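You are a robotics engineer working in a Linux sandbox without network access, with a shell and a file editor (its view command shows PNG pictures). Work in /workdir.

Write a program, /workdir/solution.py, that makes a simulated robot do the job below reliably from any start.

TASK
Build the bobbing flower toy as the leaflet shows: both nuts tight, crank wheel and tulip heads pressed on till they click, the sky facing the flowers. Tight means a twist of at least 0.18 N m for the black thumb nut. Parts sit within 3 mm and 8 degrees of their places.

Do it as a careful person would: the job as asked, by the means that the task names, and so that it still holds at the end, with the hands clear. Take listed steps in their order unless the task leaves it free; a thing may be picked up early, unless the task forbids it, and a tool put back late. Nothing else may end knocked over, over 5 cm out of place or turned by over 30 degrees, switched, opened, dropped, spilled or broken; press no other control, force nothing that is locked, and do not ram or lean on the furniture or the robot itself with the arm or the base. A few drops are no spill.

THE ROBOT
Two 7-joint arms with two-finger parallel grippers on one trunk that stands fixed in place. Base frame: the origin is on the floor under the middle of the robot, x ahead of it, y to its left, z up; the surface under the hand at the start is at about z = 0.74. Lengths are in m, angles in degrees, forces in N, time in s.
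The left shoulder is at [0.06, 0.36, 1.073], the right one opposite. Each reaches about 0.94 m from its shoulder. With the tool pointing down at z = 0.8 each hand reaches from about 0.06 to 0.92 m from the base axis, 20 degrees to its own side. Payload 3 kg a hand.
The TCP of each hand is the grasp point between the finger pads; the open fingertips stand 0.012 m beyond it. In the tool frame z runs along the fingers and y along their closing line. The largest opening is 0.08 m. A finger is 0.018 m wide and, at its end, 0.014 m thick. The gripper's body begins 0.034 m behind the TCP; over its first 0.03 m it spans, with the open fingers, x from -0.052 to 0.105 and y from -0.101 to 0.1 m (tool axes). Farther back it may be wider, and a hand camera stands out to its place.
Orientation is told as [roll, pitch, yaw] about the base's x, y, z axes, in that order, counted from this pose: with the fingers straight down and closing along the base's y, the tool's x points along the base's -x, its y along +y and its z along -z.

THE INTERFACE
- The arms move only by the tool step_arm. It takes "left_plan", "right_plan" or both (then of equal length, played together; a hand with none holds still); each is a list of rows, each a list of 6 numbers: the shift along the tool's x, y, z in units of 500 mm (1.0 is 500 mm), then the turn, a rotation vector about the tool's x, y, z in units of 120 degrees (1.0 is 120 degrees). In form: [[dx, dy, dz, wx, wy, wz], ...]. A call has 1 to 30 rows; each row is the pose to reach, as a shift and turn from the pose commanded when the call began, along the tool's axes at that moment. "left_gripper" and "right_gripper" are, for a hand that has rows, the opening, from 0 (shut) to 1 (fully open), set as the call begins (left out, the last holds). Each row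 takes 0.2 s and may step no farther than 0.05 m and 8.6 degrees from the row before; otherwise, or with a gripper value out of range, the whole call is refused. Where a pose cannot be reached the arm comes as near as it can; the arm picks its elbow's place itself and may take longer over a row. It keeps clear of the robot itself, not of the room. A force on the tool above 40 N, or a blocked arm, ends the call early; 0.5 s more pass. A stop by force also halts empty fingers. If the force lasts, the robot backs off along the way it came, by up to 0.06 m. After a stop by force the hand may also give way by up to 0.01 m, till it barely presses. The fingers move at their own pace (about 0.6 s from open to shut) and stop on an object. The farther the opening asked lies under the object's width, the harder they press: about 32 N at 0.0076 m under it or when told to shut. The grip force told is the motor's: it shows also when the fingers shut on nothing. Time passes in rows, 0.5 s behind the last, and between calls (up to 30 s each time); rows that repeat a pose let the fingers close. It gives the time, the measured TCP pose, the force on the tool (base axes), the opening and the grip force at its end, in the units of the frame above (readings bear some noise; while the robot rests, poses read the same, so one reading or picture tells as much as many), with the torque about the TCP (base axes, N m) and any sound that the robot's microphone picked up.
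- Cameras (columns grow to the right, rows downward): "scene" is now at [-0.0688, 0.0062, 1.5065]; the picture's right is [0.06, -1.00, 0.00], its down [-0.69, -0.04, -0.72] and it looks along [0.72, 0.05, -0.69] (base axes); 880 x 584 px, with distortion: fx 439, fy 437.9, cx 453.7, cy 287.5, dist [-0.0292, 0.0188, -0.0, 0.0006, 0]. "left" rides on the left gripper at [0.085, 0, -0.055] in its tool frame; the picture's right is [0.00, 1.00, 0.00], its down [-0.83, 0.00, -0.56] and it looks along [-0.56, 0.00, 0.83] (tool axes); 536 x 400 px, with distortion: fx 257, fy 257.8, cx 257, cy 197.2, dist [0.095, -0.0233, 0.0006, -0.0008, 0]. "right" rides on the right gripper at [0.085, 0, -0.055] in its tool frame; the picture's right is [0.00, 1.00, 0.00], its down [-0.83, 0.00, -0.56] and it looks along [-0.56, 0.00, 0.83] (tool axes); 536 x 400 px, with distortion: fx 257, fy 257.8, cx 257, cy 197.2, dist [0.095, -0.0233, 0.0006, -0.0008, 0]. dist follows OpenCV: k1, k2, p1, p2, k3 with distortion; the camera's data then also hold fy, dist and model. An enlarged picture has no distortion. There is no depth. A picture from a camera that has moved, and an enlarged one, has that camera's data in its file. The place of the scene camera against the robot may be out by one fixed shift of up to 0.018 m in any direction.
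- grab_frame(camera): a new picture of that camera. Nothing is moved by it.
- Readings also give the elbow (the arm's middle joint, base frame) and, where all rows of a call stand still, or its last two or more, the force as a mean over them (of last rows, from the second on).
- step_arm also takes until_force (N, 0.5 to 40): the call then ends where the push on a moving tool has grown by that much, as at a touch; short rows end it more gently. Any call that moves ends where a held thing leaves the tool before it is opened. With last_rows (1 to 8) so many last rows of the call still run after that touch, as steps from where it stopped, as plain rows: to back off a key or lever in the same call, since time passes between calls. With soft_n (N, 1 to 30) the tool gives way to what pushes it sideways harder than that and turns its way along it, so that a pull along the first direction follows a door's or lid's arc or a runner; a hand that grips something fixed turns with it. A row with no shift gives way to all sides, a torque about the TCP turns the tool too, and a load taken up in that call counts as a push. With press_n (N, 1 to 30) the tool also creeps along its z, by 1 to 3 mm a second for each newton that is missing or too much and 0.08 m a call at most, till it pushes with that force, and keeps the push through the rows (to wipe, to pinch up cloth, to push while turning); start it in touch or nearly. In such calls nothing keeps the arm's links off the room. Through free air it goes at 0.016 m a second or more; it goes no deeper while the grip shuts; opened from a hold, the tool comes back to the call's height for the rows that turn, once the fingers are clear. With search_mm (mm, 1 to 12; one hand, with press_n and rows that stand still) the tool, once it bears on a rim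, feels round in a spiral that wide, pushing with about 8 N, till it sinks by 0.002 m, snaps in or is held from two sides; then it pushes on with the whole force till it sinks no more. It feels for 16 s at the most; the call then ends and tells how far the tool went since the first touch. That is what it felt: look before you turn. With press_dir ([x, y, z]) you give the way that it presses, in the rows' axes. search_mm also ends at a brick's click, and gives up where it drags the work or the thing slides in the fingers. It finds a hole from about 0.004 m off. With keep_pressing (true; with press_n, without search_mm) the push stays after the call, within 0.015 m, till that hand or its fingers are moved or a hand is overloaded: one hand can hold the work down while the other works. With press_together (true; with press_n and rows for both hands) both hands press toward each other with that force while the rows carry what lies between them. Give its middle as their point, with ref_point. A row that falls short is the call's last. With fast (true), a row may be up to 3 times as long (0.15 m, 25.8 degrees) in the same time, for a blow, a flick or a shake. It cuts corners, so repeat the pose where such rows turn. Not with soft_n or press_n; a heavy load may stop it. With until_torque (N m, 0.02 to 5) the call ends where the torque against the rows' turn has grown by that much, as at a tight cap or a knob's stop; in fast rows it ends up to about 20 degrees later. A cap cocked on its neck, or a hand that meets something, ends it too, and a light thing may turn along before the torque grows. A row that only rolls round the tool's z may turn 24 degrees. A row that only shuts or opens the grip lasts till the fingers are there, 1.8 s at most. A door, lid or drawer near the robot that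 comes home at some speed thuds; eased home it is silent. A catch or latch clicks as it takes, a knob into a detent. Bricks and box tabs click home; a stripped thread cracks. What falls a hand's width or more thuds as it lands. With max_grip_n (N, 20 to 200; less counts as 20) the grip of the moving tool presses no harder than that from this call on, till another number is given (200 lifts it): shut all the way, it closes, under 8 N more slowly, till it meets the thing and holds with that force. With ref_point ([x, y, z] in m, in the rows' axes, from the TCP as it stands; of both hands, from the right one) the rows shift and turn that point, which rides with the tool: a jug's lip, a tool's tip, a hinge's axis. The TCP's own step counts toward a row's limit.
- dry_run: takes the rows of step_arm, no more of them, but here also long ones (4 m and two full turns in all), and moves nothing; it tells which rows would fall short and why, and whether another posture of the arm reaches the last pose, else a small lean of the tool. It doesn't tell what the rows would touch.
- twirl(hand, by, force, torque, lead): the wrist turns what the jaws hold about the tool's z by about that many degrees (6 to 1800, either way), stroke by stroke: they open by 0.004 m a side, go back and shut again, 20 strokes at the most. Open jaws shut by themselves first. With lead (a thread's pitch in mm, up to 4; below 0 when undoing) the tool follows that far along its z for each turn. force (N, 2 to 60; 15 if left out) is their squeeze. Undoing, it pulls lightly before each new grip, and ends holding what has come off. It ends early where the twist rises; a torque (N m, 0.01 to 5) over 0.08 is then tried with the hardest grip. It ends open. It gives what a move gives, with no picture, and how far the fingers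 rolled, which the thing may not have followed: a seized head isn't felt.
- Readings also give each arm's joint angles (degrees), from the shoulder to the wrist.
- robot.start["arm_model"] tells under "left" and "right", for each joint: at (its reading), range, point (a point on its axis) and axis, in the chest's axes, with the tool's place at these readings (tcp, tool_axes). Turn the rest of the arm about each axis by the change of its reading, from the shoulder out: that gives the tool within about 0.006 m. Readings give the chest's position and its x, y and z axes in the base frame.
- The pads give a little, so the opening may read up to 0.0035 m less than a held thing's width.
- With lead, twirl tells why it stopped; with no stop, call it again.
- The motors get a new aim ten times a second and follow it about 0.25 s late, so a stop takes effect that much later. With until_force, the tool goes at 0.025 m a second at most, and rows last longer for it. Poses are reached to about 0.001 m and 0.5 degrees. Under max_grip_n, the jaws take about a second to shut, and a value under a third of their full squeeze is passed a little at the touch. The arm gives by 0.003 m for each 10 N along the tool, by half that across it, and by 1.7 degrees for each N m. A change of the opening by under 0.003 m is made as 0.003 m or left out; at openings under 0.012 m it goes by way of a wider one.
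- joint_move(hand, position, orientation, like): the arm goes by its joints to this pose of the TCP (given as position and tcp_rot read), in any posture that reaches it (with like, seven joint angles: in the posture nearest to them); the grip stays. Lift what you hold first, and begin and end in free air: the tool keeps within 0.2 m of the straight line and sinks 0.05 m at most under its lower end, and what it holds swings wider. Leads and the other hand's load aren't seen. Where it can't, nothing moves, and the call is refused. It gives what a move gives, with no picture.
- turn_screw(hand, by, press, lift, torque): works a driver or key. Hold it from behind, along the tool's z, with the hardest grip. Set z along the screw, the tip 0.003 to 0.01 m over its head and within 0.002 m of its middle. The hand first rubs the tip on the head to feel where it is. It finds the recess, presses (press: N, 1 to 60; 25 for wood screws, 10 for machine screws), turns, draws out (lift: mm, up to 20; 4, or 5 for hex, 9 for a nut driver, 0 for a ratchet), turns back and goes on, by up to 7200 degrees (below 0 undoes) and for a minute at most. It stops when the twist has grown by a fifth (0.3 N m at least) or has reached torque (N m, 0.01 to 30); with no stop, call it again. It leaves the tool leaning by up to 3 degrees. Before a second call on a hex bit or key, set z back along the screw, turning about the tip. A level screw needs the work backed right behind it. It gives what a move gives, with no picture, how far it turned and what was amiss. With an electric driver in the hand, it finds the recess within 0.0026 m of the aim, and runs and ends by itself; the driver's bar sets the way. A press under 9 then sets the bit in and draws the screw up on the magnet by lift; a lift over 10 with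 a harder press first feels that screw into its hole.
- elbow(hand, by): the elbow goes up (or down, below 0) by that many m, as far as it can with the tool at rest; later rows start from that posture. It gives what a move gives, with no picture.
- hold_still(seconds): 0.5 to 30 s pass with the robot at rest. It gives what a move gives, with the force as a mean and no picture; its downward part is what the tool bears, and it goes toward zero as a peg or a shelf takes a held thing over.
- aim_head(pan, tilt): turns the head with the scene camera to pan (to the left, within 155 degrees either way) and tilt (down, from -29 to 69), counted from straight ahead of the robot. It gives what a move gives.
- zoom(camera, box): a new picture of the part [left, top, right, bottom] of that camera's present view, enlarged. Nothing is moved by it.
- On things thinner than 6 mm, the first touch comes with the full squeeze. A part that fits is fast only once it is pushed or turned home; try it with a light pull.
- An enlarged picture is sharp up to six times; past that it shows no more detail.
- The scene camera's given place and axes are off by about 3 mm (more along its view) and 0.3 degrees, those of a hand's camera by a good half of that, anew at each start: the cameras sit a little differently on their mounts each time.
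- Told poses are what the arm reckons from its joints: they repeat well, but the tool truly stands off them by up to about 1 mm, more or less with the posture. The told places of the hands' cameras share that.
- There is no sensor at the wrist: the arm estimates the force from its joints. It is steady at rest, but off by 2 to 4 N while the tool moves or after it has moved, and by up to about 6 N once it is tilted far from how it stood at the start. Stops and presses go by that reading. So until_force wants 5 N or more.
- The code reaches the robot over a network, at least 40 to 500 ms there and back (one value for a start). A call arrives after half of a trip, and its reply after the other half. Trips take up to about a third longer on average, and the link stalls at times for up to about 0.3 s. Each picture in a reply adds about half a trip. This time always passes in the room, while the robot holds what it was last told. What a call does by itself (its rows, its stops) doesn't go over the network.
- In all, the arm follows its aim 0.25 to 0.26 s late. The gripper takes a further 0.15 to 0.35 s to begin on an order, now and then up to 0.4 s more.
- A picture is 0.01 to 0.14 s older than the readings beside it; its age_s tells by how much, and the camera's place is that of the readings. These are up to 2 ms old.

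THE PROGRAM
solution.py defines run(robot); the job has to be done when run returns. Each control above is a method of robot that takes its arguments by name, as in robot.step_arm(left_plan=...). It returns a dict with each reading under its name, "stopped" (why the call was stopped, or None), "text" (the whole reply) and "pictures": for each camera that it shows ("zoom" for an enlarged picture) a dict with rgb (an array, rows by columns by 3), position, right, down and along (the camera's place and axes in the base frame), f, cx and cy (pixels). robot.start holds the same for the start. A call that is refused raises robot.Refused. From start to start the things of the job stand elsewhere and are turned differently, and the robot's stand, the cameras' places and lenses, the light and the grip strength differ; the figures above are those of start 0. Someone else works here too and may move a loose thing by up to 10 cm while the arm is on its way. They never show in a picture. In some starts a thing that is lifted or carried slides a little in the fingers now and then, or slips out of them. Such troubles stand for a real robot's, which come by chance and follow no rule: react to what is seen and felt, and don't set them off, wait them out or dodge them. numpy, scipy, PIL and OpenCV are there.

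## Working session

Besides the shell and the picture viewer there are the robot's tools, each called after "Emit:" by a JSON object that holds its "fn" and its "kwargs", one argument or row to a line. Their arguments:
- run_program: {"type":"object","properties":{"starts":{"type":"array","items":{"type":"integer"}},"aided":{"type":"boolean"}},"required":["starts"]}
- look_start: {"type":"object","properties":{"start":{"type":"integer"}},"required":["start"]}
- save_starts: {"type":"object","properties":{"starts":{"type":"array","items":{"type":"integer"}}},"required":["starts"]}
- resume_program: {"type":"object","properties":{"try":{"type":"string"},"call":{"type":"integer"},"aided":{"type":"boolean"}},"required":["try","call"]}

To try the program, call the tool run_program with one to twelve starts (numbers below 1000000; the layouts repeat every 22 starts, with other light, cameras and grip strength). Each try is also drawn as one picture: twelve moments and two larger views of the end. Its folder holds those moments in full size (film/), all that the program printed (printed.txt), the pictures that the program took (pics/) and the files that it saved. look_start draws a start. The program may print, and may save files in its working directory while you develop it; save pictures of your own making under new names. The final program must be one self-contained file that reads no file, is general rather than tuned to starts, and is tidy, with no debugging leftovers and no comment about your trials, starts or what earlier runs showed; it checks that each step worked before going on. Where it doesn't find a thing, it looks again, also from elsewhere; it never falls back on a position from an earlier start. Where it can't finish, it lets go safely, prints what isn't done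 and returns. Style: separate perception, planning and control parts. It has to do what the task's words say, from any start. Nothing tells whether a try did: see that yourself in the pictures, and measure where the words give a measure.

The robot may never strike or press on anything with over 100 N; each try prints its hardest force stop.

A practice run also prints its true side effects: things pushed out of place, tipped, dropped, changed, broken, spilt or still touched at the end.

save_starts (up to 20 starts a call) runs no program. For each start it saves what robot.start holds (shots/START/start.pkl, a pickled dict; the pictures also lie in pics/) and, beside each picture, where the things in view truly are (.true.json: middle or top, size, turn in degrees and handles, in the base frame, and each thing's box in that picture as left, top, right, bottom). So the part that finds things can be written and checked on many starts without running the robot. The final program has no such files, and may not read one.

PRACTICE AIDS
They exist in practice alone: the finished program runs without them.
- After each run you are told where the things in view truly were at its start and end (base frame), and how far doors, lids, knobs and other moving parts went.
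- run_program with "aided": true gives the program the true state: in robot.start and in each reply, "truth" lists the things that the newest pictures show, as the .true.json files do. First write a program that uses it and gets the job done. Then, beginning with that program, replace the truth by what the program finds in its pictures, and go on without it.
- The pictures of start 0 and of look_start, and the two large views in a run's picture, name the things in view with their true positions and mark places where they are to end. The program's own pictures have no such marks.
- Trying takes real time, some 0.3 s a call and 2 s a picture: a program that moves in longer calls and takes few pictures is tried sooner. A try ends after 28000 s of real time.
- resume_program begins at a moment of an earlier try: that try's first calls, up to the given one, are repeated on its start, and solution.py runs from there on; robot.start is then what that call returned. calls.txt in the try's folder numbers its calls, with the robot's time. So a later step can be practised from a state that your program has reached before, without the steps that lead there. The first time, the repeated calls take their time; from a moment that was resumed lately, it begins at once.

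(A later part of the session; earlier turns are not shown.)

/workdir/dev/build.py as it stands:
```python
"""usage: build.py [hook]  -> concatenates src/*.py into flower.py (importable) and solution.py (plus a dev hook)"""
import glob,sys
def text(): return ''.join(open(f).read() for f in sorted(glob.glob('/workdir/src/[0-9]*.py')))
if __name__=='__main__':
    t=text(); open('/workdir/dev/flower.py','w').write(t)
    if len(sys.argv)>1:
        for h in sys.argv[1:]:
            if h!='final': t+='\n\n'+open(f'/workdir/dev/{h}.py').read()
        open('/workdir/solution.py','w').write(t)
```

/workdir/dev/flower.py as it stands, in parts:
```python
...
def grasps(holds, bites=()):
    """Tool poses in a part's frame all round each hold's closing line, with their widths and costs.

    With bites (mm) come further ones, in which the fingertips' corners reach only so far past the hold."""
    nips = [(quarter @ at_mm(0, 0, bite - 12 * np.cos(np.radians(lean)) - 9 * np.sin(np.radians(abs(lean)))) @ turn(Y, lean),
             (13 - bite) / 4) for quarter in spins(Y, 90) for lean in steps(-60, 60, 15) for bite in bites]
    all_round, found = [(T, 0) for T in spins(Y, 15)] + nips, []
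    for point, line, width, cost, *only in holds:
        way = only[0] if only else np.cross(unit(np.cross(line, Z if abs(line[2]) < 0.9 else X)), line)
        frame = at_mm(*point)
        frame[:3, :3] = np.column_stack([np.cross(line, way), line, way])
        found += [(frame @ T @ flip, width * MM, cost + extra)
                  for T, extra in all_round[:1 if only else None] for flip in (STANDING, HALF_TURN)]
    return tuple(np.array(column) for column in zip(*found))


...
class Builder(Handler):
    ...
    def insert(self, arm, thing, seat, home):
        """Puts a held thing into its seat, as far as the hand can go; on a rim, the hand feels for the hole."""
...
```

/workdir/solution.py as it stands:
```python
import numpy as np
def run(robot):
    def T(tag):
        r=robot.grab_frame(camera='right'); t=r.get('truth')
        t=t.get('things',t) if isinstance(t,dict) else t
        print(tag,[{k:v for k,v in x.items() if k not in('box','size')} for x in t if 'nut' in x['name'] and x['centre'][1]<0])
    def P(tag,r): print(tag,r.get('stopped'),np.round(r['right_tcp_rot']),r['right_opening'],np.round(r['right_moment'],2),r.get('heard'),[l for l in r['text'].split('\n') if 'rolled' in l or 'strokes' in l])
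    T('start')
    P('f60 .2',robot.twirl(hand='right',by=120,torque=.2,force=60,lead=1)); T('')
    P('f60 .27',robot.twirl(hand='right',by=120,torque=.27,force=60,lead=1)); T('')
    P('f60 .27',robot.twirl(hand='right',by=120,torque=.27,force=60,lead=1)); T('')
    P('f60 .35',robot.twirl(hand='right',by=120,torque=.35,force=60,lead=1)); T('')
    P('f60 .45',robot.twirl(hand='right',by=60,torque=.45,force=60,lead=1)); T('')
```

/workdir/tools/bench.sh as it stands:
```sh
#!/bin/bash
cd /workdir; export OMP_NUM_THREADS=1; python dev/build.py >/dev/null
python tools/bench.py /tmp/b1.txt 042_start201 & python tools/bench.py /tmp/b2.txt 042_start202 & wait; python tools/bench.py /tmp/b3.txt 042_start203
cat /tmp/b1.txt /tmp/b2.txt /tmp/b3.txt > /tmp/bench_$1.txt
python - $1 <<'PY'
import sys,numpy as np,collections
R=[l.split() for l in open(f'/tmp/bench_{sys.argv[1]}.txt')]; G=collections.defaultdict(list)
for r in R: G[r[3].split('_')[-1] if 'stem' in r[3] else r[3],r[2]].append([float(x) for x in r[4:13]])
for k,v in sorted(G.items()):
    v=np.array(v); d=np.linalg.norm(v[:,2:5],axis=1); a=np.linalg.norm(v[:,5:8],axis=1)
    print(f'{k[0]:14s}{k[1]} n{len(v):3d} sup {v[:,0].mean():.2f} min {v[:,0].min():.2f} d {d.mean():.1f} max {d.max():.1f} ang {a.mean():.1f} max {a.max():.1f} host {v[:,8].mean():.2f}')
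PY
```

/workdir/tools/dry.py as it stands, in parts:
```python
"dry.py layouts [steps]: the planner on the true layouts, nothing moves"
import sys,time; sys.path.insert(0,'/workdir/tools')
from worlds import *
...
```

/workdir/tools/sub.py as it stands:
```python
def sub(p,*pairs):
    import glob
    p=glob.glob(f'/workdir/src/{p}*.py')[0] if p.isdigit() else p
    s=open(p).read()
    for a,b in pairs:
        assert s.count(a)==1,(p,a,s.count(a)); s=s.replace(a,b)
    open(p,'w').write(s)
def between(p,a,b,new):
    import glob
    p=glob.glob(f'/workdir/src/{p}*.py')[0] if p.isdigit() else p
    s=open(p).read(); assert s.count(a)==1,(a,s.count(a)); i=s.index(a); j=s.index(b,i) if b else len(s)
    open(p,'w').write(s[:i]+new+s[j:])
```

```bash
cd /workdir && python - <<'EOF'
import sys; sys.path.insert(0,'/workdir/tools')
from sub import *
sub('50',("return tuple(np.array(column) for column in zip(*found))","return tuple(np.array(column, float) for column in zip(*found))"))
EOF
python dev/build.py; export OMP_NUM_THREADS=1; (timeout 570 python tools/dry.py "[7,0,1,2,3,4,5,6,8,9,10]" > /tmp/d1.txt 2>&1 &  timeout 570 python tools/dry.py "[11,12,13,14,15,16,17,18,19,20,21]" > /tmp/d2.txt 2>&1; wait); cat /tmp/d1.txt /tmp/d2.txt
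```

```text
7: wal:L <bas -20,-40,2L> wal:L cam:R dec:R <cra -40,0,-9L> <bas -20,0,3R> 0.658/0.693 nut:L <bas -20,20,-9R> nut:R cra:LR sho:R med:R lon:R lea:R lea:L lea:R pur:R red:R yel:R <bas 0,0,12R> toa:R <sky -43,4,22L> <bas 0,-20,0R> fen:L(4) <bas -5,40,3R> sky:L[-25 0.675 0.675]
0: wal:L <bas -15,-34,-2L> wal:L cam:R dec:L <cra -40,0,-9L> <bas -40,20,-3L> 0.603/0.667 nut:L nut:R cra:LR sho:R med:R lon:R lea:R lea:L lea:R pur:R red:R yel:R <bas 30,10,6R> toa:R <sky -26,0,14L> <bas 0,-60,0R> fen:L(4) <bas -30,10,0R> sky:L[-25 0.670 0.671]
1: wal:L <bas 1,-21,-5L> wal:L cam:L dec:R <cra -40,0,-12L> <bas -50,10,-3L> 0.619/0.667 nut:L nut:R cra:LR sho:R med:R lon:R lea:R lea:R lea:R NOWAY pur:R red:R yel:R <bas 0,-20,6R> toa:R <sky -31,4,17L> <bas 0,-20,-3R> fen:L(4) <bas -5,20,3R> sky:L[-25 0.676 0.676]
2: wal:L <bas -28,-46,-3L> wal:L cam:R dec:R <cra -40,0,-12L> <bas -45,70,3R> 0.590/0.672 nut:L <bas -5,-10,0L> nut:R cra:LR sho:R med:R lon:R lea:R lea:R lea:R pur:R red:R yel:R <bas 0,-20,0R> toa:R <sky -27,-10,15L> <bas 0,-90,0R> fen:L(3) <bas 0,40,0R> sky:L[-25 0.674 0.675]
3: wal:L <bas -28,-17,-21L> wal:L cam:R dec:R <cra -40,0,-3L> <bas -50,30,12R> 0.596/0.663 nut:L nut:R cra:LR sho:R med:R lon:R lea:R lea:R lea:R pur:R red:R yel:R <bas 0,-20,0R> toa:R <sky -34,2,18L> <bas 0,-50,0R> fen:L(4) <bas -5,10,0R> sky:L[-25 0.678 0.675]
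4: wal:L <bas -8,-10,-3L> wal:L cam:R dec:R <cra -40,0,-12L> <bas -50,30,3R> 0.610/0.667 nut:L nut:R cra:LR sho:R med:R lon:R lea:R lea:R lea:R pur:R red:R yel:R toa:R <sky -18,-8,10L> <bas -5,-80,0R> fen:L(3) <bas 5,60,3R> sky:L[-25 0.677 0.676]
5: wal:L <bas -24,-24,1L> wal:L cam:L dec:L <cra -40,0,-12L> <bas -50,10,0L> 0.615/0.672 nut:L nut:R cra:LR sho:R med:R lon:R lea:R lea:R lea:R pur:R red:R yel:R toa:R <sky -17,-2,9L> <bas 0,-70,0R> fen:L(4) <bas 0,70,3R> sky:L[-25 0.677 0.675]
6: wal:L <bas -32,-43,-10L> wal:L cam:R dec:L <cra -40,0,-12L> <bas -45,10,-3L> 0.614/0.663 nut:L nut:R cra:LR sho:R med:R lon:R lea:R lea:L lea:R pur:R red:R yel:R <bas 0,-20,9R> toa:R <sky -8,-3,4L> <bas 0,-40,-3R> fen:L(4) <bas -10,20,0R> sky:L[-25 0.675 0.673]
8: wal:L <bas -41,-32,-19L> wal:L cam:R dec:R <cra -40,0,-6L> <bas -45,30,12R> 0.601/0.668 nut:L nut:R cra:LR sho:R med:R lon:R lea:R lea:R lea:R pur:R red:R yel:R toa:R <sky -37,-4,20L> <bas -10,-100,-6R> fen:L(4) <bas 5,50,6R> sky:L[-25 0.678 0.676]
9: wal:L <bas -27,-2,-5L> wal:L cam:L dec:L <cra -40,0,-3L> <bas -40,0,0L> 0.619/0.667 nut:L nut:R cra:LR sho:R med:R lon:R lea:R lea:R lea:R pur:R red:R yel:R <bas 0,0,6R> toa:R <bas -10,-100,-3R> fen:L(3) <bas 10,100,3R> sky:L[-25 0.665 0.675]
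11: wal:L <bas -7,-20,-2L> wal:L cam:R dec:L <cra -40,0,-9L> <bas -50,30,3R> 0.602/0.667 nut:L nut:R cra:LR sho:R med:R lon:R lea:R lea:R lea:R pur:R red:R yel:R <bas 0,-10,6R> toa:R <bas 0,-70,0R> fen:L(3) sky:L[-25 0.692 0.681]
12: wal:L <bas -19,-29,0L> wal:R cam:R dec:L <cra -40,-0,-12L> <bas -60,10,3R> 0.609/0.668 nut:L nut:R cra:LR sho:R med:R lon:R lea:R lea:R lea:R pur:R red:R yel:R toa:R <sky -21,-8,12L> <bas 5,-40,-3R> fen:L(4) <bas 0,50,3R> sky:L[-25 0.674 0.675]
13: wal:L <bas -2,-13,-6L> wal:L cam:R dec:L <cra -40,-0,-15L> <bas -60,30,6L> 0.576/0.658 nut:L nut:R cra:LR sho:R med:R lon:R lea:R lea:R lea:R pur:R red:R yel:R <bas 0,-20,3R> toa:R <bas 5,-90,0R> fen:L(3) sky:L[-25 0.689 0.675]
14: wal:L <bas -10,-48,2L> wal:L cam:R dec:L <cra -40,0,-9L> <bas -55,30,6R> 0.602/0.667 nut:RL nut:R cra:LR sho:R med:R lon:R lea:R lea:R lea:R pur:R red:R yel:R <bas 0,-20,3R> toa:R <sky -32,1,16L> fen:L(4) sky:L[-25 0.673 0.668]
15: wal:L <bas -29,-69,-14L> wal:L cam:R dec:R <cra -40,0,-9L> <bas -50,30,9R> 0.613/0.663 nut:L nut:R cra:LR sho:R med:R lon:R lea:R lea:R lea:R pur:R red:R yel:R toa:R <bas 0,-10,3R> fen:L(4) sky:L[-25 0.690 0.676]
16: wal:L <bas -42,-57,-16L> wal:L cam:R dec:L <cra -40,0,-15L> <bas -50,30,-3L> 0.610/0.667 nut:L nut:R cra:LR sho:R med:R lon:R lea:R lea:R lea:R pur:R red:R yel:R <bas 5,-10,3R> toa:R <bas -5,-50,0R> fen:L(3) <bas -5,30,0R> sky:L[-25 0.685 0.674]
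17: wal:L <bas -28,-21,5L> wal:L cam:R dec:L <cra -40,0,-3L> <bas -35,0,-3L> 0.613/0.663 nut:L nut:R cra:LR sho:R med:R lon:R lea:R lea:R lea:R pur:R red:R yel:R <bas 0,-10,3R> toa:R <sky -42,9,22L> fen:L(4) sky:L[-25 0.680 0.676]
18: wal:L <bas -36,-14,-17L> wal:L cam:L dec:L <cra -40,0,-3L> <bas -50,20,9L> 0.582/0.662 nut:L nut:R cra:LR sho:R med:R lon:R lea:R lea:R lea:R pur:R red:R yel:R <bas 5,-10,6R> toa:R <sky -11,-3,6L> <bas 0,-60,-3R> fen:L(4) sky:L[-25 0.677 0.668]
19: wal:L <bas -17,-5,-5L> wal:L cam:L dec:L <cra -40,-0,-15L> <bas -60,0,0L> 0.601/0.668 nut:L nut:R cra:LR sho:R med:R lon:R lea:R lea:R lea:R NOWAY pur:R red:R yel:R <bas 5,-20,0R> toa:R <sky -42,11,22L> <bas 0,-20,0R> fen:L(4) <bas -5,80,0R> sky:L[48 0.699 0.700]
20: wal:L <bas -25,-19,-8L> wal:L cam:R dec:L <cra -40,-0,-15L> <bas -55,0,-3L> 0.624/0.681 nut:L <bas 5,-20,-6L> nut:R cra:LR sho:R med:R lon:R lea:R(5) lea:L lea:R NOWAY pur:R red:R yel:R <bas 0,60,6R> toa:R <sky -43,-0,22L> <bas -5,-120,-9R> fen:L(4) <bas 0,120,12R> sky:L[-25 0.698 0.674]
```

```bash
cd /workdir && cat tools/replay.py; export OMP_NUM_THREADS=1; (python tools/replay.py 045_start207 140 147 2>&1 | cut -c1-200 | tail -20) ; (python tools/replay.py 045_start211 233 242 2>&1 | cut -c1-200| tail -20)
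```

```text
"offline replay of recorded perception steps"
import sys,glob,json,os
os.makedirs('/tmp/off',exist_ok=True); os.chdir('/tmp/off')
exec(open('/workdir/dev/flower.py').read()+open('/workdir/dev/dbg.py').read())
D.record=False; VERB=[True]
def LOG(*a):
    if VERB[0]: print(*a)
def rundir(run): return sorted(glob.glob(f'/workdir/runs/*{run}*'))[-1]
def records(run):
    out=[]
    with open(rundir(run)+'/rec.pkl','rb') as fh:
        while True:
            try: out.append(pickle.load(fh))
            except EOFError: return out
class Fake:
    start=None
    class Refused(Exception): pass
    def __init__(s,run,pic): s.files=sorted(glob.glob(rundir(run)+'/pics/*_zoom.png'),key=lambda f:int(os.path.basename(f).split('_')[0])); s.k=pic+int(os.environ.get('OFF',0))
    def zoom(s,camera,box):
        f=s.files[s.k]; s.k+=1; d=json.load(open(f[:-3]+'json')); d['rgb']=cv2.imread(f)[...,::-1].copy()
        return dict(pictures=dict(zoom=d),text='')
def setup(run,r):
    b=restore(Fake(run,r['pic']),r['state'])
    def dec(k,x):
        if k=='seat': s=Seat.__new__(Seat); vars(s).update(x); s.host=b.world.things[x['host']]; return s
        return b.world.things[x] if k=='thing' else b.arms[x] if k=='arm' else x
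    return b,[dec(*x) for x in r['args']]
def replay(run,r):
    b,a=setup(run,r)
    try: res=getattr(b,r['name'])(*a); err=None
    except Mishap as e: err=str(e)
    flush(); D.fits=[]
    return b,a,err
def show(ns,cols=3,scale=.8):
    sys.path.insert(0,'/workdir/tools'); from mont import mont; from PIL import Image
    mont([Image.open(f'/tmp/off/ov/{n:04d}.jpg').convert('RGB') for n in ns if os.path.exists(f'/tmp/off/ov/{n:04d}.jpg')],'/workdir/pics/a.png',cols,scale)
if __name__=='__main__':
    run=sys.argv[1]; R=records(run); lo,hi=int(sys.argv[2]),int(sys.argv[3]); os.system('rm -f /tmp/off/ov/*')
    for r in R:
        if lo<=r['n']<=hi: print('##',r['n'],r['name']); print('   =>',replay(run,r)[2])
    show(range(lo,hi+6),*(map(eval,sys.argv[4:6])))
## 141 sight
    fit [142] nut s0.73 n206 d[ 0.3  0.1  0.1  0.  -0.  -0.6] {}
    fit [142] nut s0.73 n206 d[ 0.3  0.1  0.1  0.  -0.  -0.6] {}
    fit [142] nut s0.72 n206 d[ 0.3  0.1  0.1  0.  -0.  -1. ] {}
   => None
## 144 sight
    fit [145] nut s0.69 n140 d[ 0.2 -0.2  0.3  0.1  0.  -0.3] {}
    fit [145] nut s0.69 n140 d[ -2.8   2.8   0.2   0.    0.  -15.2] {}
    fit [145] nut s0.69 n139 d[ -2.8   2.8   0.3   0.    0.  -15.7] {}
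    fit [145] nut s0.68 n140 d[ 3.3 -0.2  0.3  0.1  0.  -0.4] {}
   => None
## 233 sight_load
    fit [234] nut s0.81 n160 d[-0.1  0.1 -0.1 -0.1 -0.5 -0.4] {}
   => None
## 239 sight_load
    fit [240] nut s0.85 n168 d[-0.   0.1 -0.1 -0.1 -0.6 -0.4] {}
   => None
## 241 sight_load
    fit [242] nut s0.31 n152 d[-0.2  0.1 -0.3 -0.   0.7  0.1] {}
    fit [242] nut s0.17 n192 d[ 3.6  0.   1.3  0.1 -8.2 -0.1] {}
    fit [242] nut s0.95 n150 d[ 5.7 -0.3 -3.1  0.2 -6.3  0.1] {}
    fit [242] nut s0.27 n169 d[ 2.5  0.1  2.9 -0.1 -4.5 -0. ] {}
    fit [242] nut s0.25 n138 d[-1.1 -0.2 -1.3  1.6  1.7 -0.8] {}
    fit [242] nut s0.11 n179 d[ 0.2 -0.1 -0.3 -0.1 -0.7 -0.1] {}
    fit [242] nut s0.18 n164 d[-3.8 -0.4 -4.2 -0.1  7.1  0.5] {}
    fit [242] nut s0.11 n169 d[-0.  -0.1 -1.8  0.   2.7  0.1] {}
    fit [242] nut s0.12 n188 d[ 1.3  0.4 -0.4 -0.8 -1.5  0.1] {}
    fit [242] nut s0.12 n140 d[-0.2  0.3 -2.6 -0.3 -1.2 -0.5] {}
   => None
```

```bash
cd /workdir && timeout 570 tools/bench.sh p5 > /tmp/bench_p5.out 2>&1; cat /tmp/bench_p5.out | cut -c1-110; ls /tmp/bench_*
```

```text
camshaft      meas n  3 sup 0.86 min 0.75 d 0.5 max 0.6 ang 1.5 max 1.9 host 0.79
camshaft      sigh n  3 sup 0.90 min 0.87 d 0.5 max 0.6 ang 1.0 max 1.9 host 0.90
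crank_wheel   meas n  4 sup 0.86 min 0.78 d 0.4 max 0.6 ang 0.5 max 0.7 host 0.77
crank_wheel   sigh n  7 sup 0.99 min 0.98 d 0.4 max 0.8 ang 0.3 max 0.5 host 0.99
deck          meas n  3 sup 0.91 min 0.81 d 0.6 max 0.8 ang 0.5 max 0.7 host 0.78
deck          sigh n  3 sup 0.85 min 0.74 d 0.6 max 0.7 ang 0.3 max 0.4 host 0.85
leaf_pair     meas n 29 sup 0.89 min 0.79 d 0.6 max 1.5 ang 2.7 max 14.1 host 0.95
leaf_pair     sigh n 20 sup 0.91 min 0.80 d 0.7 max 1.3 ang 2.8 max 9.7 host 0.91
nut           meas n  6 sup 0.78 min 0.68 d 0.5 max 0.8 ang 0.4 max 0.5 host 0.92
nut           sigh n  6 sup 0.92 min 0.87 d 0.5 max 0.8 ang 0.6 max 0.7 host 0.92
purple_tulip  meas n  3 sup 0.84 min 0.83 d 0.6 max 1.0 ang 0.7 max 1.2 host 0.92
purple_tulip  sigh n  3 sup 0.85 min 0.80 d 0.6 max 1.1 ang 0.5 max 0.6 host 0.85
red_tulip     meas n  3 sup 0.86 min 0.82 d 0.8 max 1.1 ang 0.7 max 1.0 host 0.84
red_tulip     sigh n  3 sup 0.82 min 0.80 d 0.3 max 0.3 ang 0.7 max 0.8 host 0.82
stem          meas n  9 sup 0.96 min 0.91 d 1.0 max 1.6 ang 0.9 max 1.7 host 0.88
stem          sigh n  9 sup 0.98 min 0.96 d 0.5 max 0.8 ang 0.4 max 0.8 host 0.98
toadstool     sigh n  3 sup 0.82 min 0.81 d 1.5 max 2.2 ang 18.9 max 28.5 host 0.82
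wall          meas n 10 sup 0.92 min 0.87 d 0.7 max 1.1 ang 0.9 max 1.2 host 0.79
wall          sigh n  7 sup 0.89 min 0.76 d 0.6 max 1.6 ang 0.7 max 1.5 host 0.89
yellow_tulip  meas n  7 sup 0.88 min 0.85 d 0.9 max 1.4 ang 0.8 max 1.2 host 0.91
yellow_tulip  sigh n  9 sup 0.85 min 0.76 d 0.5 max 0.7 ang 0.6 max 1.2 host 0.85
/tmp/bench_new.txt
/tmp/bench_old.txt
/tmp/bench_p5.out
/tmp/bench_p5.txt
```

```bash
cd /workdir && python dev/build.py dbg full && mkdir -p dev/src_046 && cp src/*.py dev/src_046/
```

```text
(no output)
```

Emit:
{"fn": "run_program", "kwargs": {
  "starts": [204,205,207,209,211,212]
}}

```text
start 204: the program ran to its end; ended at 2011 s after 652 calls; force stops 0; side effects: none; picture: runs/048_start204/film.png
truly, at the start (base frame, m): crank toy base middle [0.812, 0.073, 0.798], turned -83.0 degrees; blue side wall middle [0.636, 0.364, 0.791], turned -93.0 degrees; blue side wall middle [0.633, 0.306, 0.791], turned -93.0 degrees; camshaft middle [0.663, 0.025, 0.773], turned 101.0 degrees; green deck middle [0.583, 0.064, 0.753], turned -84.0 degrees; medium green stem middle [0.835, -0.331, 0.809], turned -121.0 degrees; leaf pair middle [0.688, -0.171, 0.747], turned -114.0 degrees; long green stem middle [0.882, -0.252, 0.821], turned -121.0 degrees; leaf pair middle [0.579, -0.22, 0.747], turned -90.0 degrees; short green stem middle [0.859, -0.291, 0.798], turned -121.0 degrees; leaf pair middle [0.6, -0.294, 0.747], turned -44.0 degrees; red toadstool middle [0.906, -0.213, 0.784], turned -121.0 degrees; white fence middle [0.826, 0.361, 0.775], turned -72.0 degrees; sky board middle [0.885, 0.38, 0.852], turned -72.0 degrees; black thumb nut middle [0.553, -0.125, 0.748], turned -117.0 degrees; black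 thumb nut middle [0.621, -0.165, 0.748], turned -73.0 degrees
truly, at the end (base frame, m): crank toy base middle [0.769, -0.05, 0.798], turned -78.0 degrees; blue side wall middle [0.746, 0.063, 0.789], turned -78.0 degrees; blue side wall middle [0.792, -0.162, 0.789], turned 102.0 degrees; camshaft middle [0.77, -0.056, 0.801], turned 12.0 degrees; green deck middle [0.769, -0.05, 0.845], turned -78.0 degrees; medium green stem middle [0.76, 0.002, 0.874], turned -80.0 degrees; leaf pair middle [0.78, -0.1, 0.879], turned -80.0 degrees; long green stem middle [0.771, -0.049, 0.894], turned -84.0 degrees; leaf pair middle [0.76, 0.002, 0.898], turned -79.0 degrees; short green stem middle [0.78, -0.1, 0.866], turned -82.0 degrees; leaf pair middle [0.773, -0.049, 0.931], turned -82.0 degrees; red toadstool middle [0.705, 0.024, 0.77], turned -98.0 degrees; white fence middle [0.83, 0.304, 0.765], turned -74.0 degrees; sky board middle [0.879, 0.38, 0.852], turned -69.0 degrees; black thumb nut middle [0.731, 0.037, 0.852], turned -26.0 degrees; black thumb nut middle [0.807, -0.136, 0.852], turned -111.0 degrees
['fence', 'sky'] 652 calls 1248 s real 1952.7 s robot

start 205: the program ran to its end; ended at 2024 s after 673 calls; force stops 0; side effects: none; picture: runs/048_start205/film.png
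truly, at the start (base frame, m): crank toy base middle [0.815, 0.05, 0.798], turned -98.0 degrees; blue side wall middle [0.6, 0.372, 0.791], turned -68.0 degrees; blue side wall middle [0.621, 0.318, 0.791], turned -68.0 degrees; camshaft middle [0.684, 0.069, 0.773], turned 100.0 degrees; green deck middle [0.563, 0.069, 0.753], turned -91.0 degrees; medium green stem middle [0.863, -0.315, 0.809], turned -83.0 degrees; leaf pair middle [0.615, -0.102, 0.747], turned -112.0 degrees; long green stem middle [0.852, -0.224, 0.821], turned -83.0 degrees; leaf pair middle [0.601, -0.251, 0.747], turned -90.0 degrees; short green stem middle [0.858, -0.27, 0.798], turned -83.0 degrees; leaf pair middle [0.591, -0.324, 0.747], turned -29.0 degrees; red toadstool middle [0.847, -0.178, 0.784], turned -83.0 degrees; white fence middle [0.827, 0.37, 0.775], turned -107.0 degrees; sky board middle [0.886, 0.351, 0.852], turned -107.0 degrees; black thumb nut middle [0.684, -0.097, 0.748], turned -105.0 degrees; black thumb nut middle [0.633, -0.171, 0.748], turned -92.0 degrees
truly, at the end (base frame, m): crank toy base middle [0.756, 0.093, 0.798], turned -85.0 degrees; blue side wall middle [0.746, 0.207, 0.789], turned -85.0 degrees; blue side wall middle [0.766, -0.022, 0.789], turned 95.0 degrees; camshaft middle [0.756, 0.087, 0.801], turned 5.0 degrees; green deck middle [0.756, 0.092, 0.845], turned -85.0 degrees; medium green stem middle [0.75, 0.145, 0.874], turned -82.0 degrees; leaf pair middle [0.749, 0.146, 0.898], turned 98.0 degrees; long green stem middle [0.758, 0.093, 0.894], turned -83.0 degrees; leaf pair middle [0.759, 0.093, 0.931], turned -85.0 degrees; short green stem middle [0.761, 0.041, 0.866], turned -83.0 degrees; leaf pair middle [0.762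, 0.042, 0.88], turned 97.0 degrees; red toadstool middle [0.701, 0.173, 0.77], turned -143.0 degrees; white fence middle [0.708, 0.058, 0.773], turned -85.0 degrees; sky board middle [0.807, 0.097, 0.85], turned -85.0 degrees; black thumb nut middle [0.728, 0.182, 0.852], turned 155.0 degrees; black thumb nut middle [0.783, 0.003, 0.852], turned -114.0 degrees
[] 673 calls 1286 s real 2023.7 s robot

start 207: the program ran to its end; ended at 1748 s after 612 calls; force stops 0; side effects: none; picture: runs/048_start207/film.png
truly, at the start (base frame, m): crank toy base middle [0.807, 0.042, 0.798], turned -91.0 degrees; blue side wall middle [0.664, 0.384, 0.791], turned -85.0 degrees; blue side wall middle [0.668, 0.326, 0.791], turned -85.0 degrees; camshaft middle [0.675, 0.051, 0.773], turned 92.0 degrees; green deck middle [0.575, 0.038, 0.753], turned -96.0 degrees; medium green stem middle [0.84, -0.347, 0.809], turned -86.0 degrees; leaf pair middle [0.649, -0.152, 0.747], turned -106.0 degrees; long green stem middle [0.833, -0.255, 0.821], turned -86.0 degrees; leaf pair middle [0.622, -0.251, 0.747], turned -98.0 degrees; short green stem middle [0.837, -0.301, 0.798], turned -86.0 degrees; leaf pair middle [0.695, -0.282, 0.747], turned -45.0 degrees; red toadstool middle [0.83, -0.209, 0.784], turned -86.0 degrees; white fence middle [0.835, 0.306, 0.775], turned -57.0 degrees; sky board middle [0.887, 0.34, 0.852], turned -57.0 degrees; black thumb nut middle [0.556, -0.154, 0.748], turned -111.0 degrees; black thumb nut middle [0.738, -0.166, 0.748], turned -67.0 degrees
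truly, at the end (base frame, m): crank toy base middle [0.742, 0.075, 0.798], turned -89.0 degrees; blue side wall middle [0.741, 0.191, 0.789], turned -89.0 degrees; blue side wall middle [0.744, -0.04, 0.789], turned -89.0 degrees; camshaft middle [0.742, 0.069, 0.801], turned 1.0 degrees; green deck middle [0.742, 0.075, 0.845], turned -89.0 degrees; medium green stem middle [0.741, 0.128, 0.874], turned -90.0 degrees; leaf pair middle [0.744, 0.024, 0.879], turned -88.0 degrees; long green stem middle [0.744, 0.075, 0.895], turned -85.0 degrees; leaf pair middle [0.74, 0.128, 0.899], turned -89.0 degrees; short green stem middle [0.744, 0.023, 0.865], turned -88.0 degrees; leaf pair middle [0.746, 0.075, 0.931], turned -85.0 degrees; red toadstool middle [0.693, 0.16, 0.77], turned -60.0 degrees; white fence middle [0.692, 0.044, 0.773], turned -89.0 degrees; sky board middle [0.794, 0.076, 0.85], turned -89.0 degrees; black thumb nut middle [0.721, 0.167, 0.852], turned -61.0 degrees; black thumb nut middle [0.763, -0.016, 0.852], turned 161.0 degrees
[] 612 calls 1112 s real 1747.5 s robot

start 209: the program ran to its end; ended at 1633 s after 520 calls; force stops 0; side effects: none; picture: runs/048_start209/film.png
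truly, at the start (base frame, m): crank toy base middle [0.787, 0.04, 0.798], turned -94.0 degrees; blue side wall middle [0.662, 0.355, 0.791], turned -125.0 degrees; blue side wall middle [0.629, 0.307, 0.791], turned -125.0 degrees; camshaft middle [0.663, 0.043, 0.773], turned 100.0 degrees; green deck middle [0.577, 0.037, 0.753], turned -99.0 degrees; medium green stem middle [0.838, -0.347, 0.809], turned -90.0 degrees; leaf pair middle [0.649, -0.15, 0.747], turned -135.0 degrees; long green stem middle [0.838, -0.255, 0.821], turned -90.0 degrees; leaf pair middle [0.608, -0.244, 0.747], turned -71.0 degrees; short green stem middle [0.838, -0.301, 0.798], turned -90.0 degrees; leaf pair middle [0.696, -0.277, 0.747], turned -46.0 degrees; red toadstool middle [0.838, -0.209, 0.784], turned -90.0 degrees; white fence middle [0.856, 0.351, 0.775], turned -58.0 degrees; sky board middle [0.908, 0.384, 0.852], turned -58.0 degrees; black thumb nut middle [0.558, -0.142, 0.748], turned -87.0 degrees; black thumb nut middle [0.553, -0.213, 0.748], turned -99.0 degrees
truly, at the end (base frame, m): crank toy base middle [0.727, 0.032, 0.798], turned -91.0 degrees; blue side wall middle [0.729, 0.147, 0.789], turned -91.0 degrees; blue side wall middle [0.725, -0.083, 0.789], turned -91.0 degrees; camshaft middle [0.727, 0.026, 0.801], turned -1.0 degrees; green deck middle [0.727, 0.032, 0.845], turned -91.0 degrees; medium green stem middle [0.726, 0.084, 0.874], turned -122.0 degrees; leaf pair middle [0.725, 0.084, 0.899], turned 59.0 degrees; long green stem middle [0.725, 0.032, 0.895], turned -45.0 degrees; leaf pair middle [0.723, 0.032, 0.931], turned -46.0 degrees; short green stem middle [0.725, -0.02, 0.866], turned -58.0 degrees; leaf pair middle [0.724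, -0.02, 0.879], turned -62.0 degrees; red toadstool middle [0.838, -0.209, 0.784], turned -90.0 degrees; white fence middle [0.856, 0.351, 0.775], turned -58.0 degrees; sky board middle [0.908, 0.384, 0.852], turned -58.0 degrees; black thumb nut middle [0.746, -0.061, 0.852], turned -164.0 degrees; black thumb nut middle [0.708, 0.124, 0.852], turned 121.0 degrees
['red tulip', 'yellow tulip', 'toadstool', 'fence', 'sky'] 520 calls 941 s real 1600.0 s robot

start 211: the program ran to its end; ended at 2147 s after 665 calls; force stops 0; side effects: none; picture: runs/048_start211/film.png
truly, at the start (base frame, m): crank toy base middle [0.772, 0.043, 0.798], turned -90.0 degrees; blue side wall middle [0.693, 0.399, 0.791], turned -106.0 degrees; blue side wall middle [0.677, 0.343, 0.791], turned -106.0 degrees; camshaft middle [0.643, 0.043, 0.773], turned 105.0 degrees; green deck middle [0.565, 0.074, 0.753], turned -91.0 degrees; medium green stem middle [0.866, -0.325, 0.809], turned -77.0 degrees; leaf pair middle [0.699, -0.155, 0.747], turned -105.0 degrees; long green stem middle [0.845, -0.236, 0.821], turned -77.0 degrees; leaf pair middle [0.63, -0.262, 0.747], turned -94.0 degrees; short green stem middle [0.856, -0.281, 0.798], turned -77.0 degrees; leaf pair middle [0.618, -0.333, 0.747], turned -36.0 degrees; red toadstool middle [0.835, -0.191, 0.784], turned -77.0 degrees; white fence middle [0.859, 0.328, 0.775], turned -56.0 degrees; sky board middle [0.911, 0.363, 0.852], turned -56.0 degrees; black thumb nut middle [0.635, -0.152, 0.748], turned -93.0 degrees; black thumb nut middle [0.55, -0.17, 0.748], turned -79.0 degrees
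truly, at the end (base frame, m): crank toy base middle [0.717, -0.05, 0.798], turned -87.0 degrees; blue side wall middle [0.712, 0.065, 0.789], turned -87.0 degrees; blue side wall middle [0.723, -0.165, 0.789], turned -87.0 degrees; camshaft middle [0.718, -0.056, 0.801], turned 3.0 degrees; green deck middle [0.718, -0.05, 0.845], turned -87.0 degrees; medium green stem middle [0.714, 0.002, 0.874], turned -78.0 degrees; leaf pair middle [0.713, 0.002, 0.899], turned 96.0 degrees; long green stem middle [0.716, -0.049, 0.895], turned -87.0 degrees; leaf pair middle [0.714, -0.047, 0.931], turned -87.0 degrees; short green stem middle [0.721, -0.103, 0.865], turned -90.0 degrees; leaf pair middle [0.721, -0.103, 0.879], turned 91.0 degrees; red toadstool middle [0.666, 0.033, 0.77], turned -42.0 degrees; white fence middle [0.669, -0.082, 0.773], turned -88.0 degrees; sky board middle [0.769, -0.048, 0.85], turned -88.0 degrees; black thumb nut middle [0.741, -0.141, 0.852], turned -118.0 degrees; black thumb nut middle [0.693, 0.041, 0.852], turned -16.0 degrees
[] 665 calls 1326 s real 2147.3 s robot

start 212: the program ran to its end; ended at 2675 s after 854 calls; force stops 0; side effects: none; picture: runs/048_start212/film.png
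truly, at the start (base frame, m): crank toy base middle [0.795, 0.068, 0.798], turned -101.0 degrees; blue side wall middle [0.603, 0.365, 0.791], turned -89.0 degrees; blue side wall middle [0.604, 0.307, 0.791], turned -89.0 degrees; camshaft middle [0.663, 0.043, 0.773], turned 100.0 degrees; green deck middle [0.579, 0.036, 0.753], turned -99.0 degrees; medium green stem middle [0.889, -0.292, 0.809], turned -99.0 degrees; leaf pair middle [0.698, -0.145, 0.747], turned -111.0 degrees; long green stem middle [0.903, -0.201, 0.821], turned -99.0 degrees; leaf pair middle [0.629, -0.264, 0.747], turned -82.0 degrees; short green stem middle [0.896, -0.247, 0.798], turned -99.0 degrees; leaf pair middle [0.804, -0.317, 0.747], turned -98.0 degrees; red toadstool middle [0.91, -0.156, 0.784], turned -99.0 degrees; white fence middle [0.811, 0.393, 0.775], turned -100.0 degrees; sky board middle [0.872, 0.382, 0.852], turned -100.0 degrees; black thumb nut middle [0.738, -0.226, 0.748], turned -63.0 degrees; black thumb nut middle [0.619, -0.205, 0.748], turned -83.0 degrees
truly, at the end (base frame, m): crank toy base middle [0.76, -0.203, 0.798], turned -88.0 degrees; blue side wall middle [0.756, -0.087, 0.789], turned -88.0 degrees; blue side wall middle [0.763, -0.317, 0.789], turned -88.0 degrees; camshaft middle [0.759, -0.209, 0.801], turned 2.0 degrees; green deck middle [0.76, -0.203, 0.845], turned -88.0 degrees; medium green stem middle [0.757, -0.151, 0.874], turned -86.0 degrees; leaf pair middle [0.763, -0.254, 0.878], turned 93.0 degrees; long green stem middle [0.762, -0.203, 0.895], turned -89.0 degrees; leaf pair middle [0.756, -0.15, 0.899], turned -86.0 degrees; short green stem middle [0.762, -0.254, 0.865], turned -86.0 degrees; leaf pair middle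 [0.764, -0.203, 0.931], turned -90.0 degrees; red toadstool middle [0.709, -0.119, 0.77], turned -77.0 degrees; white fence middle [0.578, 0.292, 0.789], turned 119.0 degrees; sky board middle [0.845, 0.393, 0.852], turned -85.0 degrees; black thumb nut middle [0.737, -0.111, 0.852], turned -171.0 degrees; black thumb nut middle [0.783, -0.294, 0.852], turned 177.0 degrees
['fence', 'sky'] 854 calls 1659 s real 2671.0 s robot
```

```bash
cd /workdir; for s in 204 205 207 209 211 212; do echo "== $s"; grep -E "PRINT|END|find_anyhow|rescuing_grip|Traceback" runs/048_start$s/log.txt | cut -c1-170 | uniq -f2 | head -40; done
```

```text
== 204
[377 715s] PRINT Trouble: the leaf pair has slid in the fingers.
[589 1058s] PRINT Trouble: the fence slipped out of the fingers.
[606 1103s] find_anyhow fence [0.85 0.31] True [829.2 304.9 764. ] ('z-axis', array([0.96, 0.27, 0.01])) 26s
[617 1140s] rescuing_grip left [800.2 296.8 763.8] yaw 15 lean 31>16 open 67 back [-27.  -8.  47.] cost 2.4 in-part [ 0. -0. -3.] 1s
[624 1148s] PRINT Trouble: the fence isn't where it was.
[642 1196s] find_anyhow fence [0.85 0.31] True [829.8 305.  764. ] ('z-axis', array([0.96, 0.27, 0.01])) 27s
[642 1199s] rescuing_grip None 0s
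[642 1200s] PRINT Trouble: no hand gets at the fence.
[643 1211s] rescuing_grip None 0s
[643 1212s] PRINT Trouble: no hand gets at the fence.
[644 1216s] rescuing_grip None 0s
[644 1217s] PRINT Trouble: no hand gets at the fence.
[645 1221s] rescuing_grip None 0s
[645 1221s] PRINT Trouble: no hand gets at the fence.
[646 1225s] rescuing_grip None 0s
[646 1226s] PRINT Trouble: no hand gets at the fence.
[647 1229s] rescuing_grip None 0s
[647 1229s] PRINT Trouble: no hand gets at the fence.
[648 1233s] rescuing_grip None 0s
[648 1233s] PRINT Trouble: no hand gets at the fence.
[649 1237s] rescuing_grip None 0s
[649 1238s] PRINT Trouble: no hand gets at the fence.
[650 1241s] rescuing_grip None 0s
[650 1242s] PRINT Trouble: no hand gets at the fence.
[651 1245s] rescuing_grip None 0s
[651 1246s] PRINT Trouble: no hand gets at the fence.
[652 1248s] END ['fence', 'sky']
== 205
[16 39s] PRINT Trouble: no hand can bring the wall to its place as things stand.
[373 759s] PRINT Trouble: the leaf pair has slid in the fingers.
[552 1047s] PRINT Trouble: the stem rack isn't where it was.
[673 1286s] END []
== 207
[612 1112s] END []
== 209
[162 242s] PRINT Trouble: the nut has slid in the fingers.
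[251 543s] PRINT Trouble: step_arm was refused: row 1 steps farther than a row can; nothing moved.
[352 697s] PRINT Trouble: the leaf pair isn't where it was.
[367 710s] find_anyhow leaf pair [ 0.71 -0.22] True [ 711.1 -221.1  746. ] ('z-axis', array([ 0., -0.,  1.])) 0s
[478 848s] PRINT Trouble: the red tulip slipped out of the fingers.
[496 868s] find_anyhow red tulip [0.85 0.15] True [966.4 153.7 750.5] ('z-axis', array([-0.1,  0. ,  1. ])) 0s
[496 870s] rescuing_grip None 0s
[496 870s] PRINT Trouble: no hand gets at the red tulip.
[508 890s] rescuing_grip None 0s
[508 891s] PRINT Trouble: no hand gets at the red tulip.
[511 898s] rescuing_grip None 0s
[511 899s] PRINT Trouble: no hand gets at the red tulip.
[512 903s] rescuing_grip None 0s
[512 903s] PRINT Trouble: no hand gets at the red tulip.
[513 907s] rescuing_grip None 0s
[513 907s] PRINT Trouble: no hand gets at the red tulip.
[514 911s] rescuing_grip None 0s
[514 912s] PRINT Trouble: no hand gets at the red tulip.
[515 917s] rescuing_grip None 0s
[515 918s] PRINT Trouble: no hand gets at the red tulip.
[516 922s] rescuing_grip None 0s
[516 922s] PRINT Trouble: no hand gets at the red tulip.
[517 927s] rescuing_grip None 0s
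[517 928s] PRINT Trouble: no hand gets at the red tulip.
[518 933s] rescuing_grip None 0s
[518 933s] PRINT Trouble: no hand gets at the red tulip.
[519 938s] rescuing_grip None 0s
[519 939s] PRINT Trouble: no hand gets at the red tulip.
[520 941s] END ['red tulip', 'yellow tulip', 'toadstool', 'fence', 'sky']
== 211
[424 834s] PRINT Trouble: the red tulip doesn't go in.
[436 865s] PRINT Trouble: the medium stem isn't where it was.
[609 1206s] PRINT Trouble: the left hand fell short of its goal.
[623 1250s] PRINT Trouble: the fence doesn't go in.
[665 1326s] END []
== 212
[146 237s] PRINT Trouble: the nut isn't where it was.
[162 254s] find_anyhow nut [ 0.7  -0.19] True [ 695.3 -192.1  748. ] ('z-axis', array([0.01, 0.01, 1.  ])) 0s
[376 717s] PRINT Trouble: the leaf pair has slid in the fingers.
[432 807s] find_anyhow leaf pair [ 0.6  -0.08] True [558.4 -78.7 747.6] ('z-axis', array([0.02, 0.01, 1.  ])) 8s
[631 1153s] PRINT Trouble: no hand can bring the toadstool to its place as things stand.
[647 1174s] find_anyhow toadstool [ 0.6  -0.08] True [556.7 -75.9 752.7] ('z-axis', array([-0.07, -0.94,  0.35])) 0s
[703 1270s] PRINT Trouble: the base isn't where it was.
[716 1296s] PRINT Trouble: the fence can't be made out in the fingers.
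[794 1441s] PRINT Trouble: the fence slipped out of the fingers.
[804 1481s] find_anyhow fence [0.6  0.16] False   25s
[817 1529s] find_anyhow fence [0.63 0.36] False   30s
[825 1569s] find_anyhow fence [0.83 0.12] True [975.7 164.7 770.9] ('z-axis', array([-0.39, -0.03,  0.92])) 23s
[837 1613s] rescuing_grip None 0s
[837 1614s] PRINT Trouble: no hand gets at the fence.
[851 1650s] rescuing_grip None 0s
[851 1651s] PRINT Trouble: no hand gets at the fence.
[853 1656s] rescuing_grip None 0s
[853 1657s] PRINT Trouble: no hand gets at the fence.
[854 1659s] END ['fence', 'sky']
```

```bash
cd /workdir && cat tools/log.sh; W=210 tools/log.sh 048_start204 574 592; echo; W=210 tools/log.sh 048_start209 470 480
```

```text
#!/bin/bash
# log.sh run from to [grep-v pattern]
f=$(ls -d /workdir/runs/*$1* | tail -1)/log.txt
awk -v a=${2:-0} -v b=${3:-99999} '/^\[/{n=substr($1,2)+0} n>=a && n<=b' $f | grep -v -E "${4:-^$}" | sed -e 's/step_arm //' -e "s/; the commanded.*//" -e 's/stopped in row [0-9]* ([a-z ]*): //' -e 's/the force on the tool changed by as much as was asked/touch/' -e "s/'//g" -e 's/  */ /g' -e 's/ [0-9]*s\]/]/' -e 's/press_dir: \[[^]]*\]//' | cut -c1-${W:-200}
[574] right 1 {right_gripper: 0.0} [ 738.9 -103.2 837.7] yaw 89 lean 15>91 F [0.7 1.3 1.4] o 55.8 
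[575] right 10 {} [ 737.5 -130.7 837.7] yaw 89 lean 15>91 F [0.2 5.7 3.9] o 55.8 
[575] withdraw right
[576] right 1 {right_gripper: 0.971} [ 737.4 -130.9 837.7] yaw 89 lean 15>91 F [0.4 1.2 1.1] o 77.9 
[577] right 10 {} [ 737.6 -146.4 890.1] yaw 89 lean 15>91 F [-0.7 1.2 1.4] o 77.9 
[578] fit [578] grp s0.65 n94 d[ 0.4 2.1 0.1 0.1 -0. -0.3] {}
[578] fit [578] grp s0.64 n92 d[ 0.4 -2.9 0.1 0.1 -0. -0.3] {}
[578] fit [578] grp s0.67 n93 d[10.3 2. 0.1 0.1 0. -7. ] {}
[578] install fence
[578] misfit fence out 1.4 beside 418.9 askew 22.8
[578] plan fence
[578] -> plan 
 pick left [837.1 291.8 789.5] yaw -125 lean 45>55 open 35 back [-22. -32. 39.] cost 1.1 in-part [66. -9. 42.]
 place left [ 678.9 -107.2 787.9] yaw -148 lean 45>32 open 26 back [-33. -21. 39.] cost 2.6 in-part [66. -9. 42.] 0.9s
[578] take fence
[579] right 21 {right_gripper: 1.0} [ 438.8 -506.3 999.4] yaw 32 lean 2>79 F [-0.2 1. 1.5] o 77.9 (J, [-17, -19, -5, 150, 0, 49, -54]) 
[580] right 7 {} [ 400.1 -550.1 1000.5] yaw 25 lean 0>-98 F [-0.5 1.9 1.4] o 77.9 
[581] left 21 {left_gripper: 0.442} [794. 274.3 999.2] yaw -120 lean 43>55 F [-4.6 -0.1 1. ] o 35.5 (J, [10, 32, 4, 90, -54, 54, -75]) 
[582] left 11 {} [815.7 260. 828.4] yaw -125 lean 45>55 F [-2.9 0.3 2.6] o 35.5 
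[583] fit [583] grp s0.65 n102 d[-0.6 2.2 -0.2 -0.1 0. 0.4] {}
[583] fit [583] grp s0.63 n102 d[-0.6 2.2 -0.4 -0.1 0. 0.4] {}
[583] fit [583] grp s0.55 n111 d[ 4.6 -5.1 -0.4 -0. 0.1 4.2] {}
[583] fit [583] grp s0.41 n108 d[-3.5 1.5 -0.4 0. 0.1 3.9] {}
[583] fit [583] grp s0.58 n104 d[ 2. -1.2 -0.6 -0. 0.1 -3.1] {}
[583] fit [583] fence s0.76 n123 d[ 0.1 -0.2 0.1 -0.5 -0.5 -0.1] {}
[584] left 1 {} [818.5 267.7 821.7] yaw -125 lean 45>55 F [-3.7 -1.1 2.4] o 35.5 
[585] left 7 {until_force: 8} [836.6 293.9 790.7] yaw -125 lean 45>54 F [-1.9 -1.2 0.5] o 35.5 
[586] fit [586] grp s0.68 n93 d[ 0.7 -0.9 -0.1 0.1 -0. -1.2] {}
[586] fit [586] grp s0.71 n96 d[ 5.6 -0.7 0. 0.1 -0. -1.2] {}
[586] fit [586] grp s0.52 n88 d[ 5.3 -1.7 0.2 -0. -0. -4.8] {}
[586] fit [586] grp s0.49 n94 d[ 7.6 -3.6 -0.7 0. -0. -4. ] {}
[586] fit [586] grp s0.58 n99 d[ 5.1 -8.2 0.1 0.1 -0.1 -1.1] {}
[586] fit [586] fence s0.96 n49 d[-0.3 -0.2 0.1 -0.4 0.3 1.2] {}
[587] left 1 {left_gripper: 0.0} [836.6 293.9 790.7] yaw -125 lean 45>54 F [-1.9 -1.3 0.4] o 12.0 
[588] left 6 {} [836.9 294.5 825.5] yaw -125 lean 45>54 F [-3.7 -0.4 -0.1] o 11.8 
[588] carry
[589] left 24 {} [836. 294.3 978.5] yaw -124 lean 45>55 F [-3.1 -1.4 0.9] o 0.0 (J, [10, 40, 2, 81, -56, 53, -80]) STOP the held thing left the tool
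[589] TEXT heard: thud | the held thing left the tool
[589] !! carry the fence slipped out of the fingers
[589] !! install the fence slipped out of the fingers
[589] PRINT Trouble: the fence slipped out of the fingers.
[589] recover
[589] survey
[590] left 21 {left_gripper: 1.0} [421.9 537.5 998.8] yaw -30 lean 2>53 F [-2.4 -0.7 0.6] o 79.7 (J, [-14, -21, -12, 152, -8, 46, -50]) 
[591] left 6 {} [ 400.7 549.9 1000.6] yaw -25 lean 0>-160 F [-0.7 -0.3 0.4] o 79.7 
[592] fit [592] grp s0.88 n112 d[ 1.4 0.2 -0. 0. 0. 0.5] {}
[592] fit [592] leaflet s0.80 n54 d[-0.2 0.1 0.1 -0. 0. 0.2] {}
[592] fit [592] leaflet s0.80 n54 d[-0.2 0.1 0.1 -0. 0. 2.4] {}
[592] fit [592] leaflet s0.79 n52 d[ 4.7 -1.5 0.2 -0. 0. -2. ] {}
[592] fit [592] grp s1.00 n89 d[-0.1 -0.1 0.1 -0. 0. -0.1] {}
[592] fit [592] grp s1.00 n183 d[ 0. 0.1 -0.2 -0.1 0.1 0. ] {}
[592] fit [592] grp s0.69 n126 d[ 1.7 -0.9 0. -0.1 0. 0.5] {}
[592] fit [592] grp s0.69 n127 d[ 1.7 -0.9 0. -0.1 0. 0.5] {}
[592] fit [592] grp s1.00 n146 d[ 3.4 -0.2 -0. -0. 0. 0.3] {}
[592] fit [592] fence s1.00 n26 d[-1.9 -3.4 0. 0. -0. 0.9] {}
[592] fit [592] fence s0.50 n36 d[-0.4 -1.5 0. 0. -0. -1.2] {}
[592] look_about

[470] left 6 {} [ 400.3 550.1 1000.3] yaw -25 lean 0>0 F [-2.2 -0.7 2. ] o 79.9 
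[470] === checkpoint i14 call 470
[470] install red tulip
[470] misfit red tulip out -189.9 beside 331.7 askew 2.0
[470] plan red tulip
[470] -> plan 
 pick right [ 776.7 -235.2 755. ] yaw 19 lean 15>19 open 56 back [-13. -5. 53.] cost 0.0 in-part [ 0. 0. 15.]
 place right [727. 94.9 941. ] yaw 57 lean 16>51 open 56 back [-10. -12. 53.] cost 0.0 in-part [ 0. 0. 15.] 0.4s
[470] take red tulip
[471] right 26 {right_gripper: 0.7} [ 763.6 -239.6 807.6] yaw 19 lean 15>19 F [-0.9 0.3 -0.4] o 56.2 (J, [21, 45, -12, 98, 24, 24, -27]) 
[472] fit [472] red tulip s0.96 n106 d[-3.7 0.1 0.2 0.1 -0. 1.2] {}
[473] right 1 {} [ 762.9 -238.9 798.5] yaw 19 lean 15>19 F [-1.1 -0.5 0.3] o 56.2 
[474] right 7 {until_force: 8} [ 772.3 -235.2 754.8] yaw 19 lean 15>19 F [-0.3 -0.1 1.1] o 56.2 
[475] fit [475] red tulip s0.88 n121 d[-0.6 -0.1 -0.1 0. -0. 1.2] {}
[476] right 1 {right_gripper: 0.0} [ 772.3 -235.2 754.8] yaw 19 lean 15>19 F [-0.3 -0.1 1.1] o 32.9 
[477] right 3 {} [ 772.7 -235.5 769.4] yaw 19 lean 15>19 F [-1.5 1.1 0.1] o 32.9 
[477] carry
[478] right 27 {} [ 753.8 -102.6 1019.9] yaw 34 lean 15>31 F [-1. 0.2 0. ] o 0.0 (J, [32, 30, -14, 89, 14, 48, -22]) STOP the held thing left the tool
[478] TEXT heard: thud, thud | the held thing left the tool
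[478] !! carry the red tulip slipped out of the fingers
[478] !! install the red tulip slipped out of the fingers
[478] PRINT Trouble: the red tulip slipped out of the fingers.
[478] recover
[478] survey
[479] right 19 {right_gripper: 1.0} [ 452.7 -483. 1019.5] yaw 27 lean 3>31 F [ 0.8 0.3 -1.2] o 79.9 (J, [12, -24, -30, 149, -13, 51, -34]) 
[480] right 8 {} [ 399.5 -549.4 1001.4] yaw 25 lean 0>-128 F [-0.4 0.7 -0.7] o 79.9 
```

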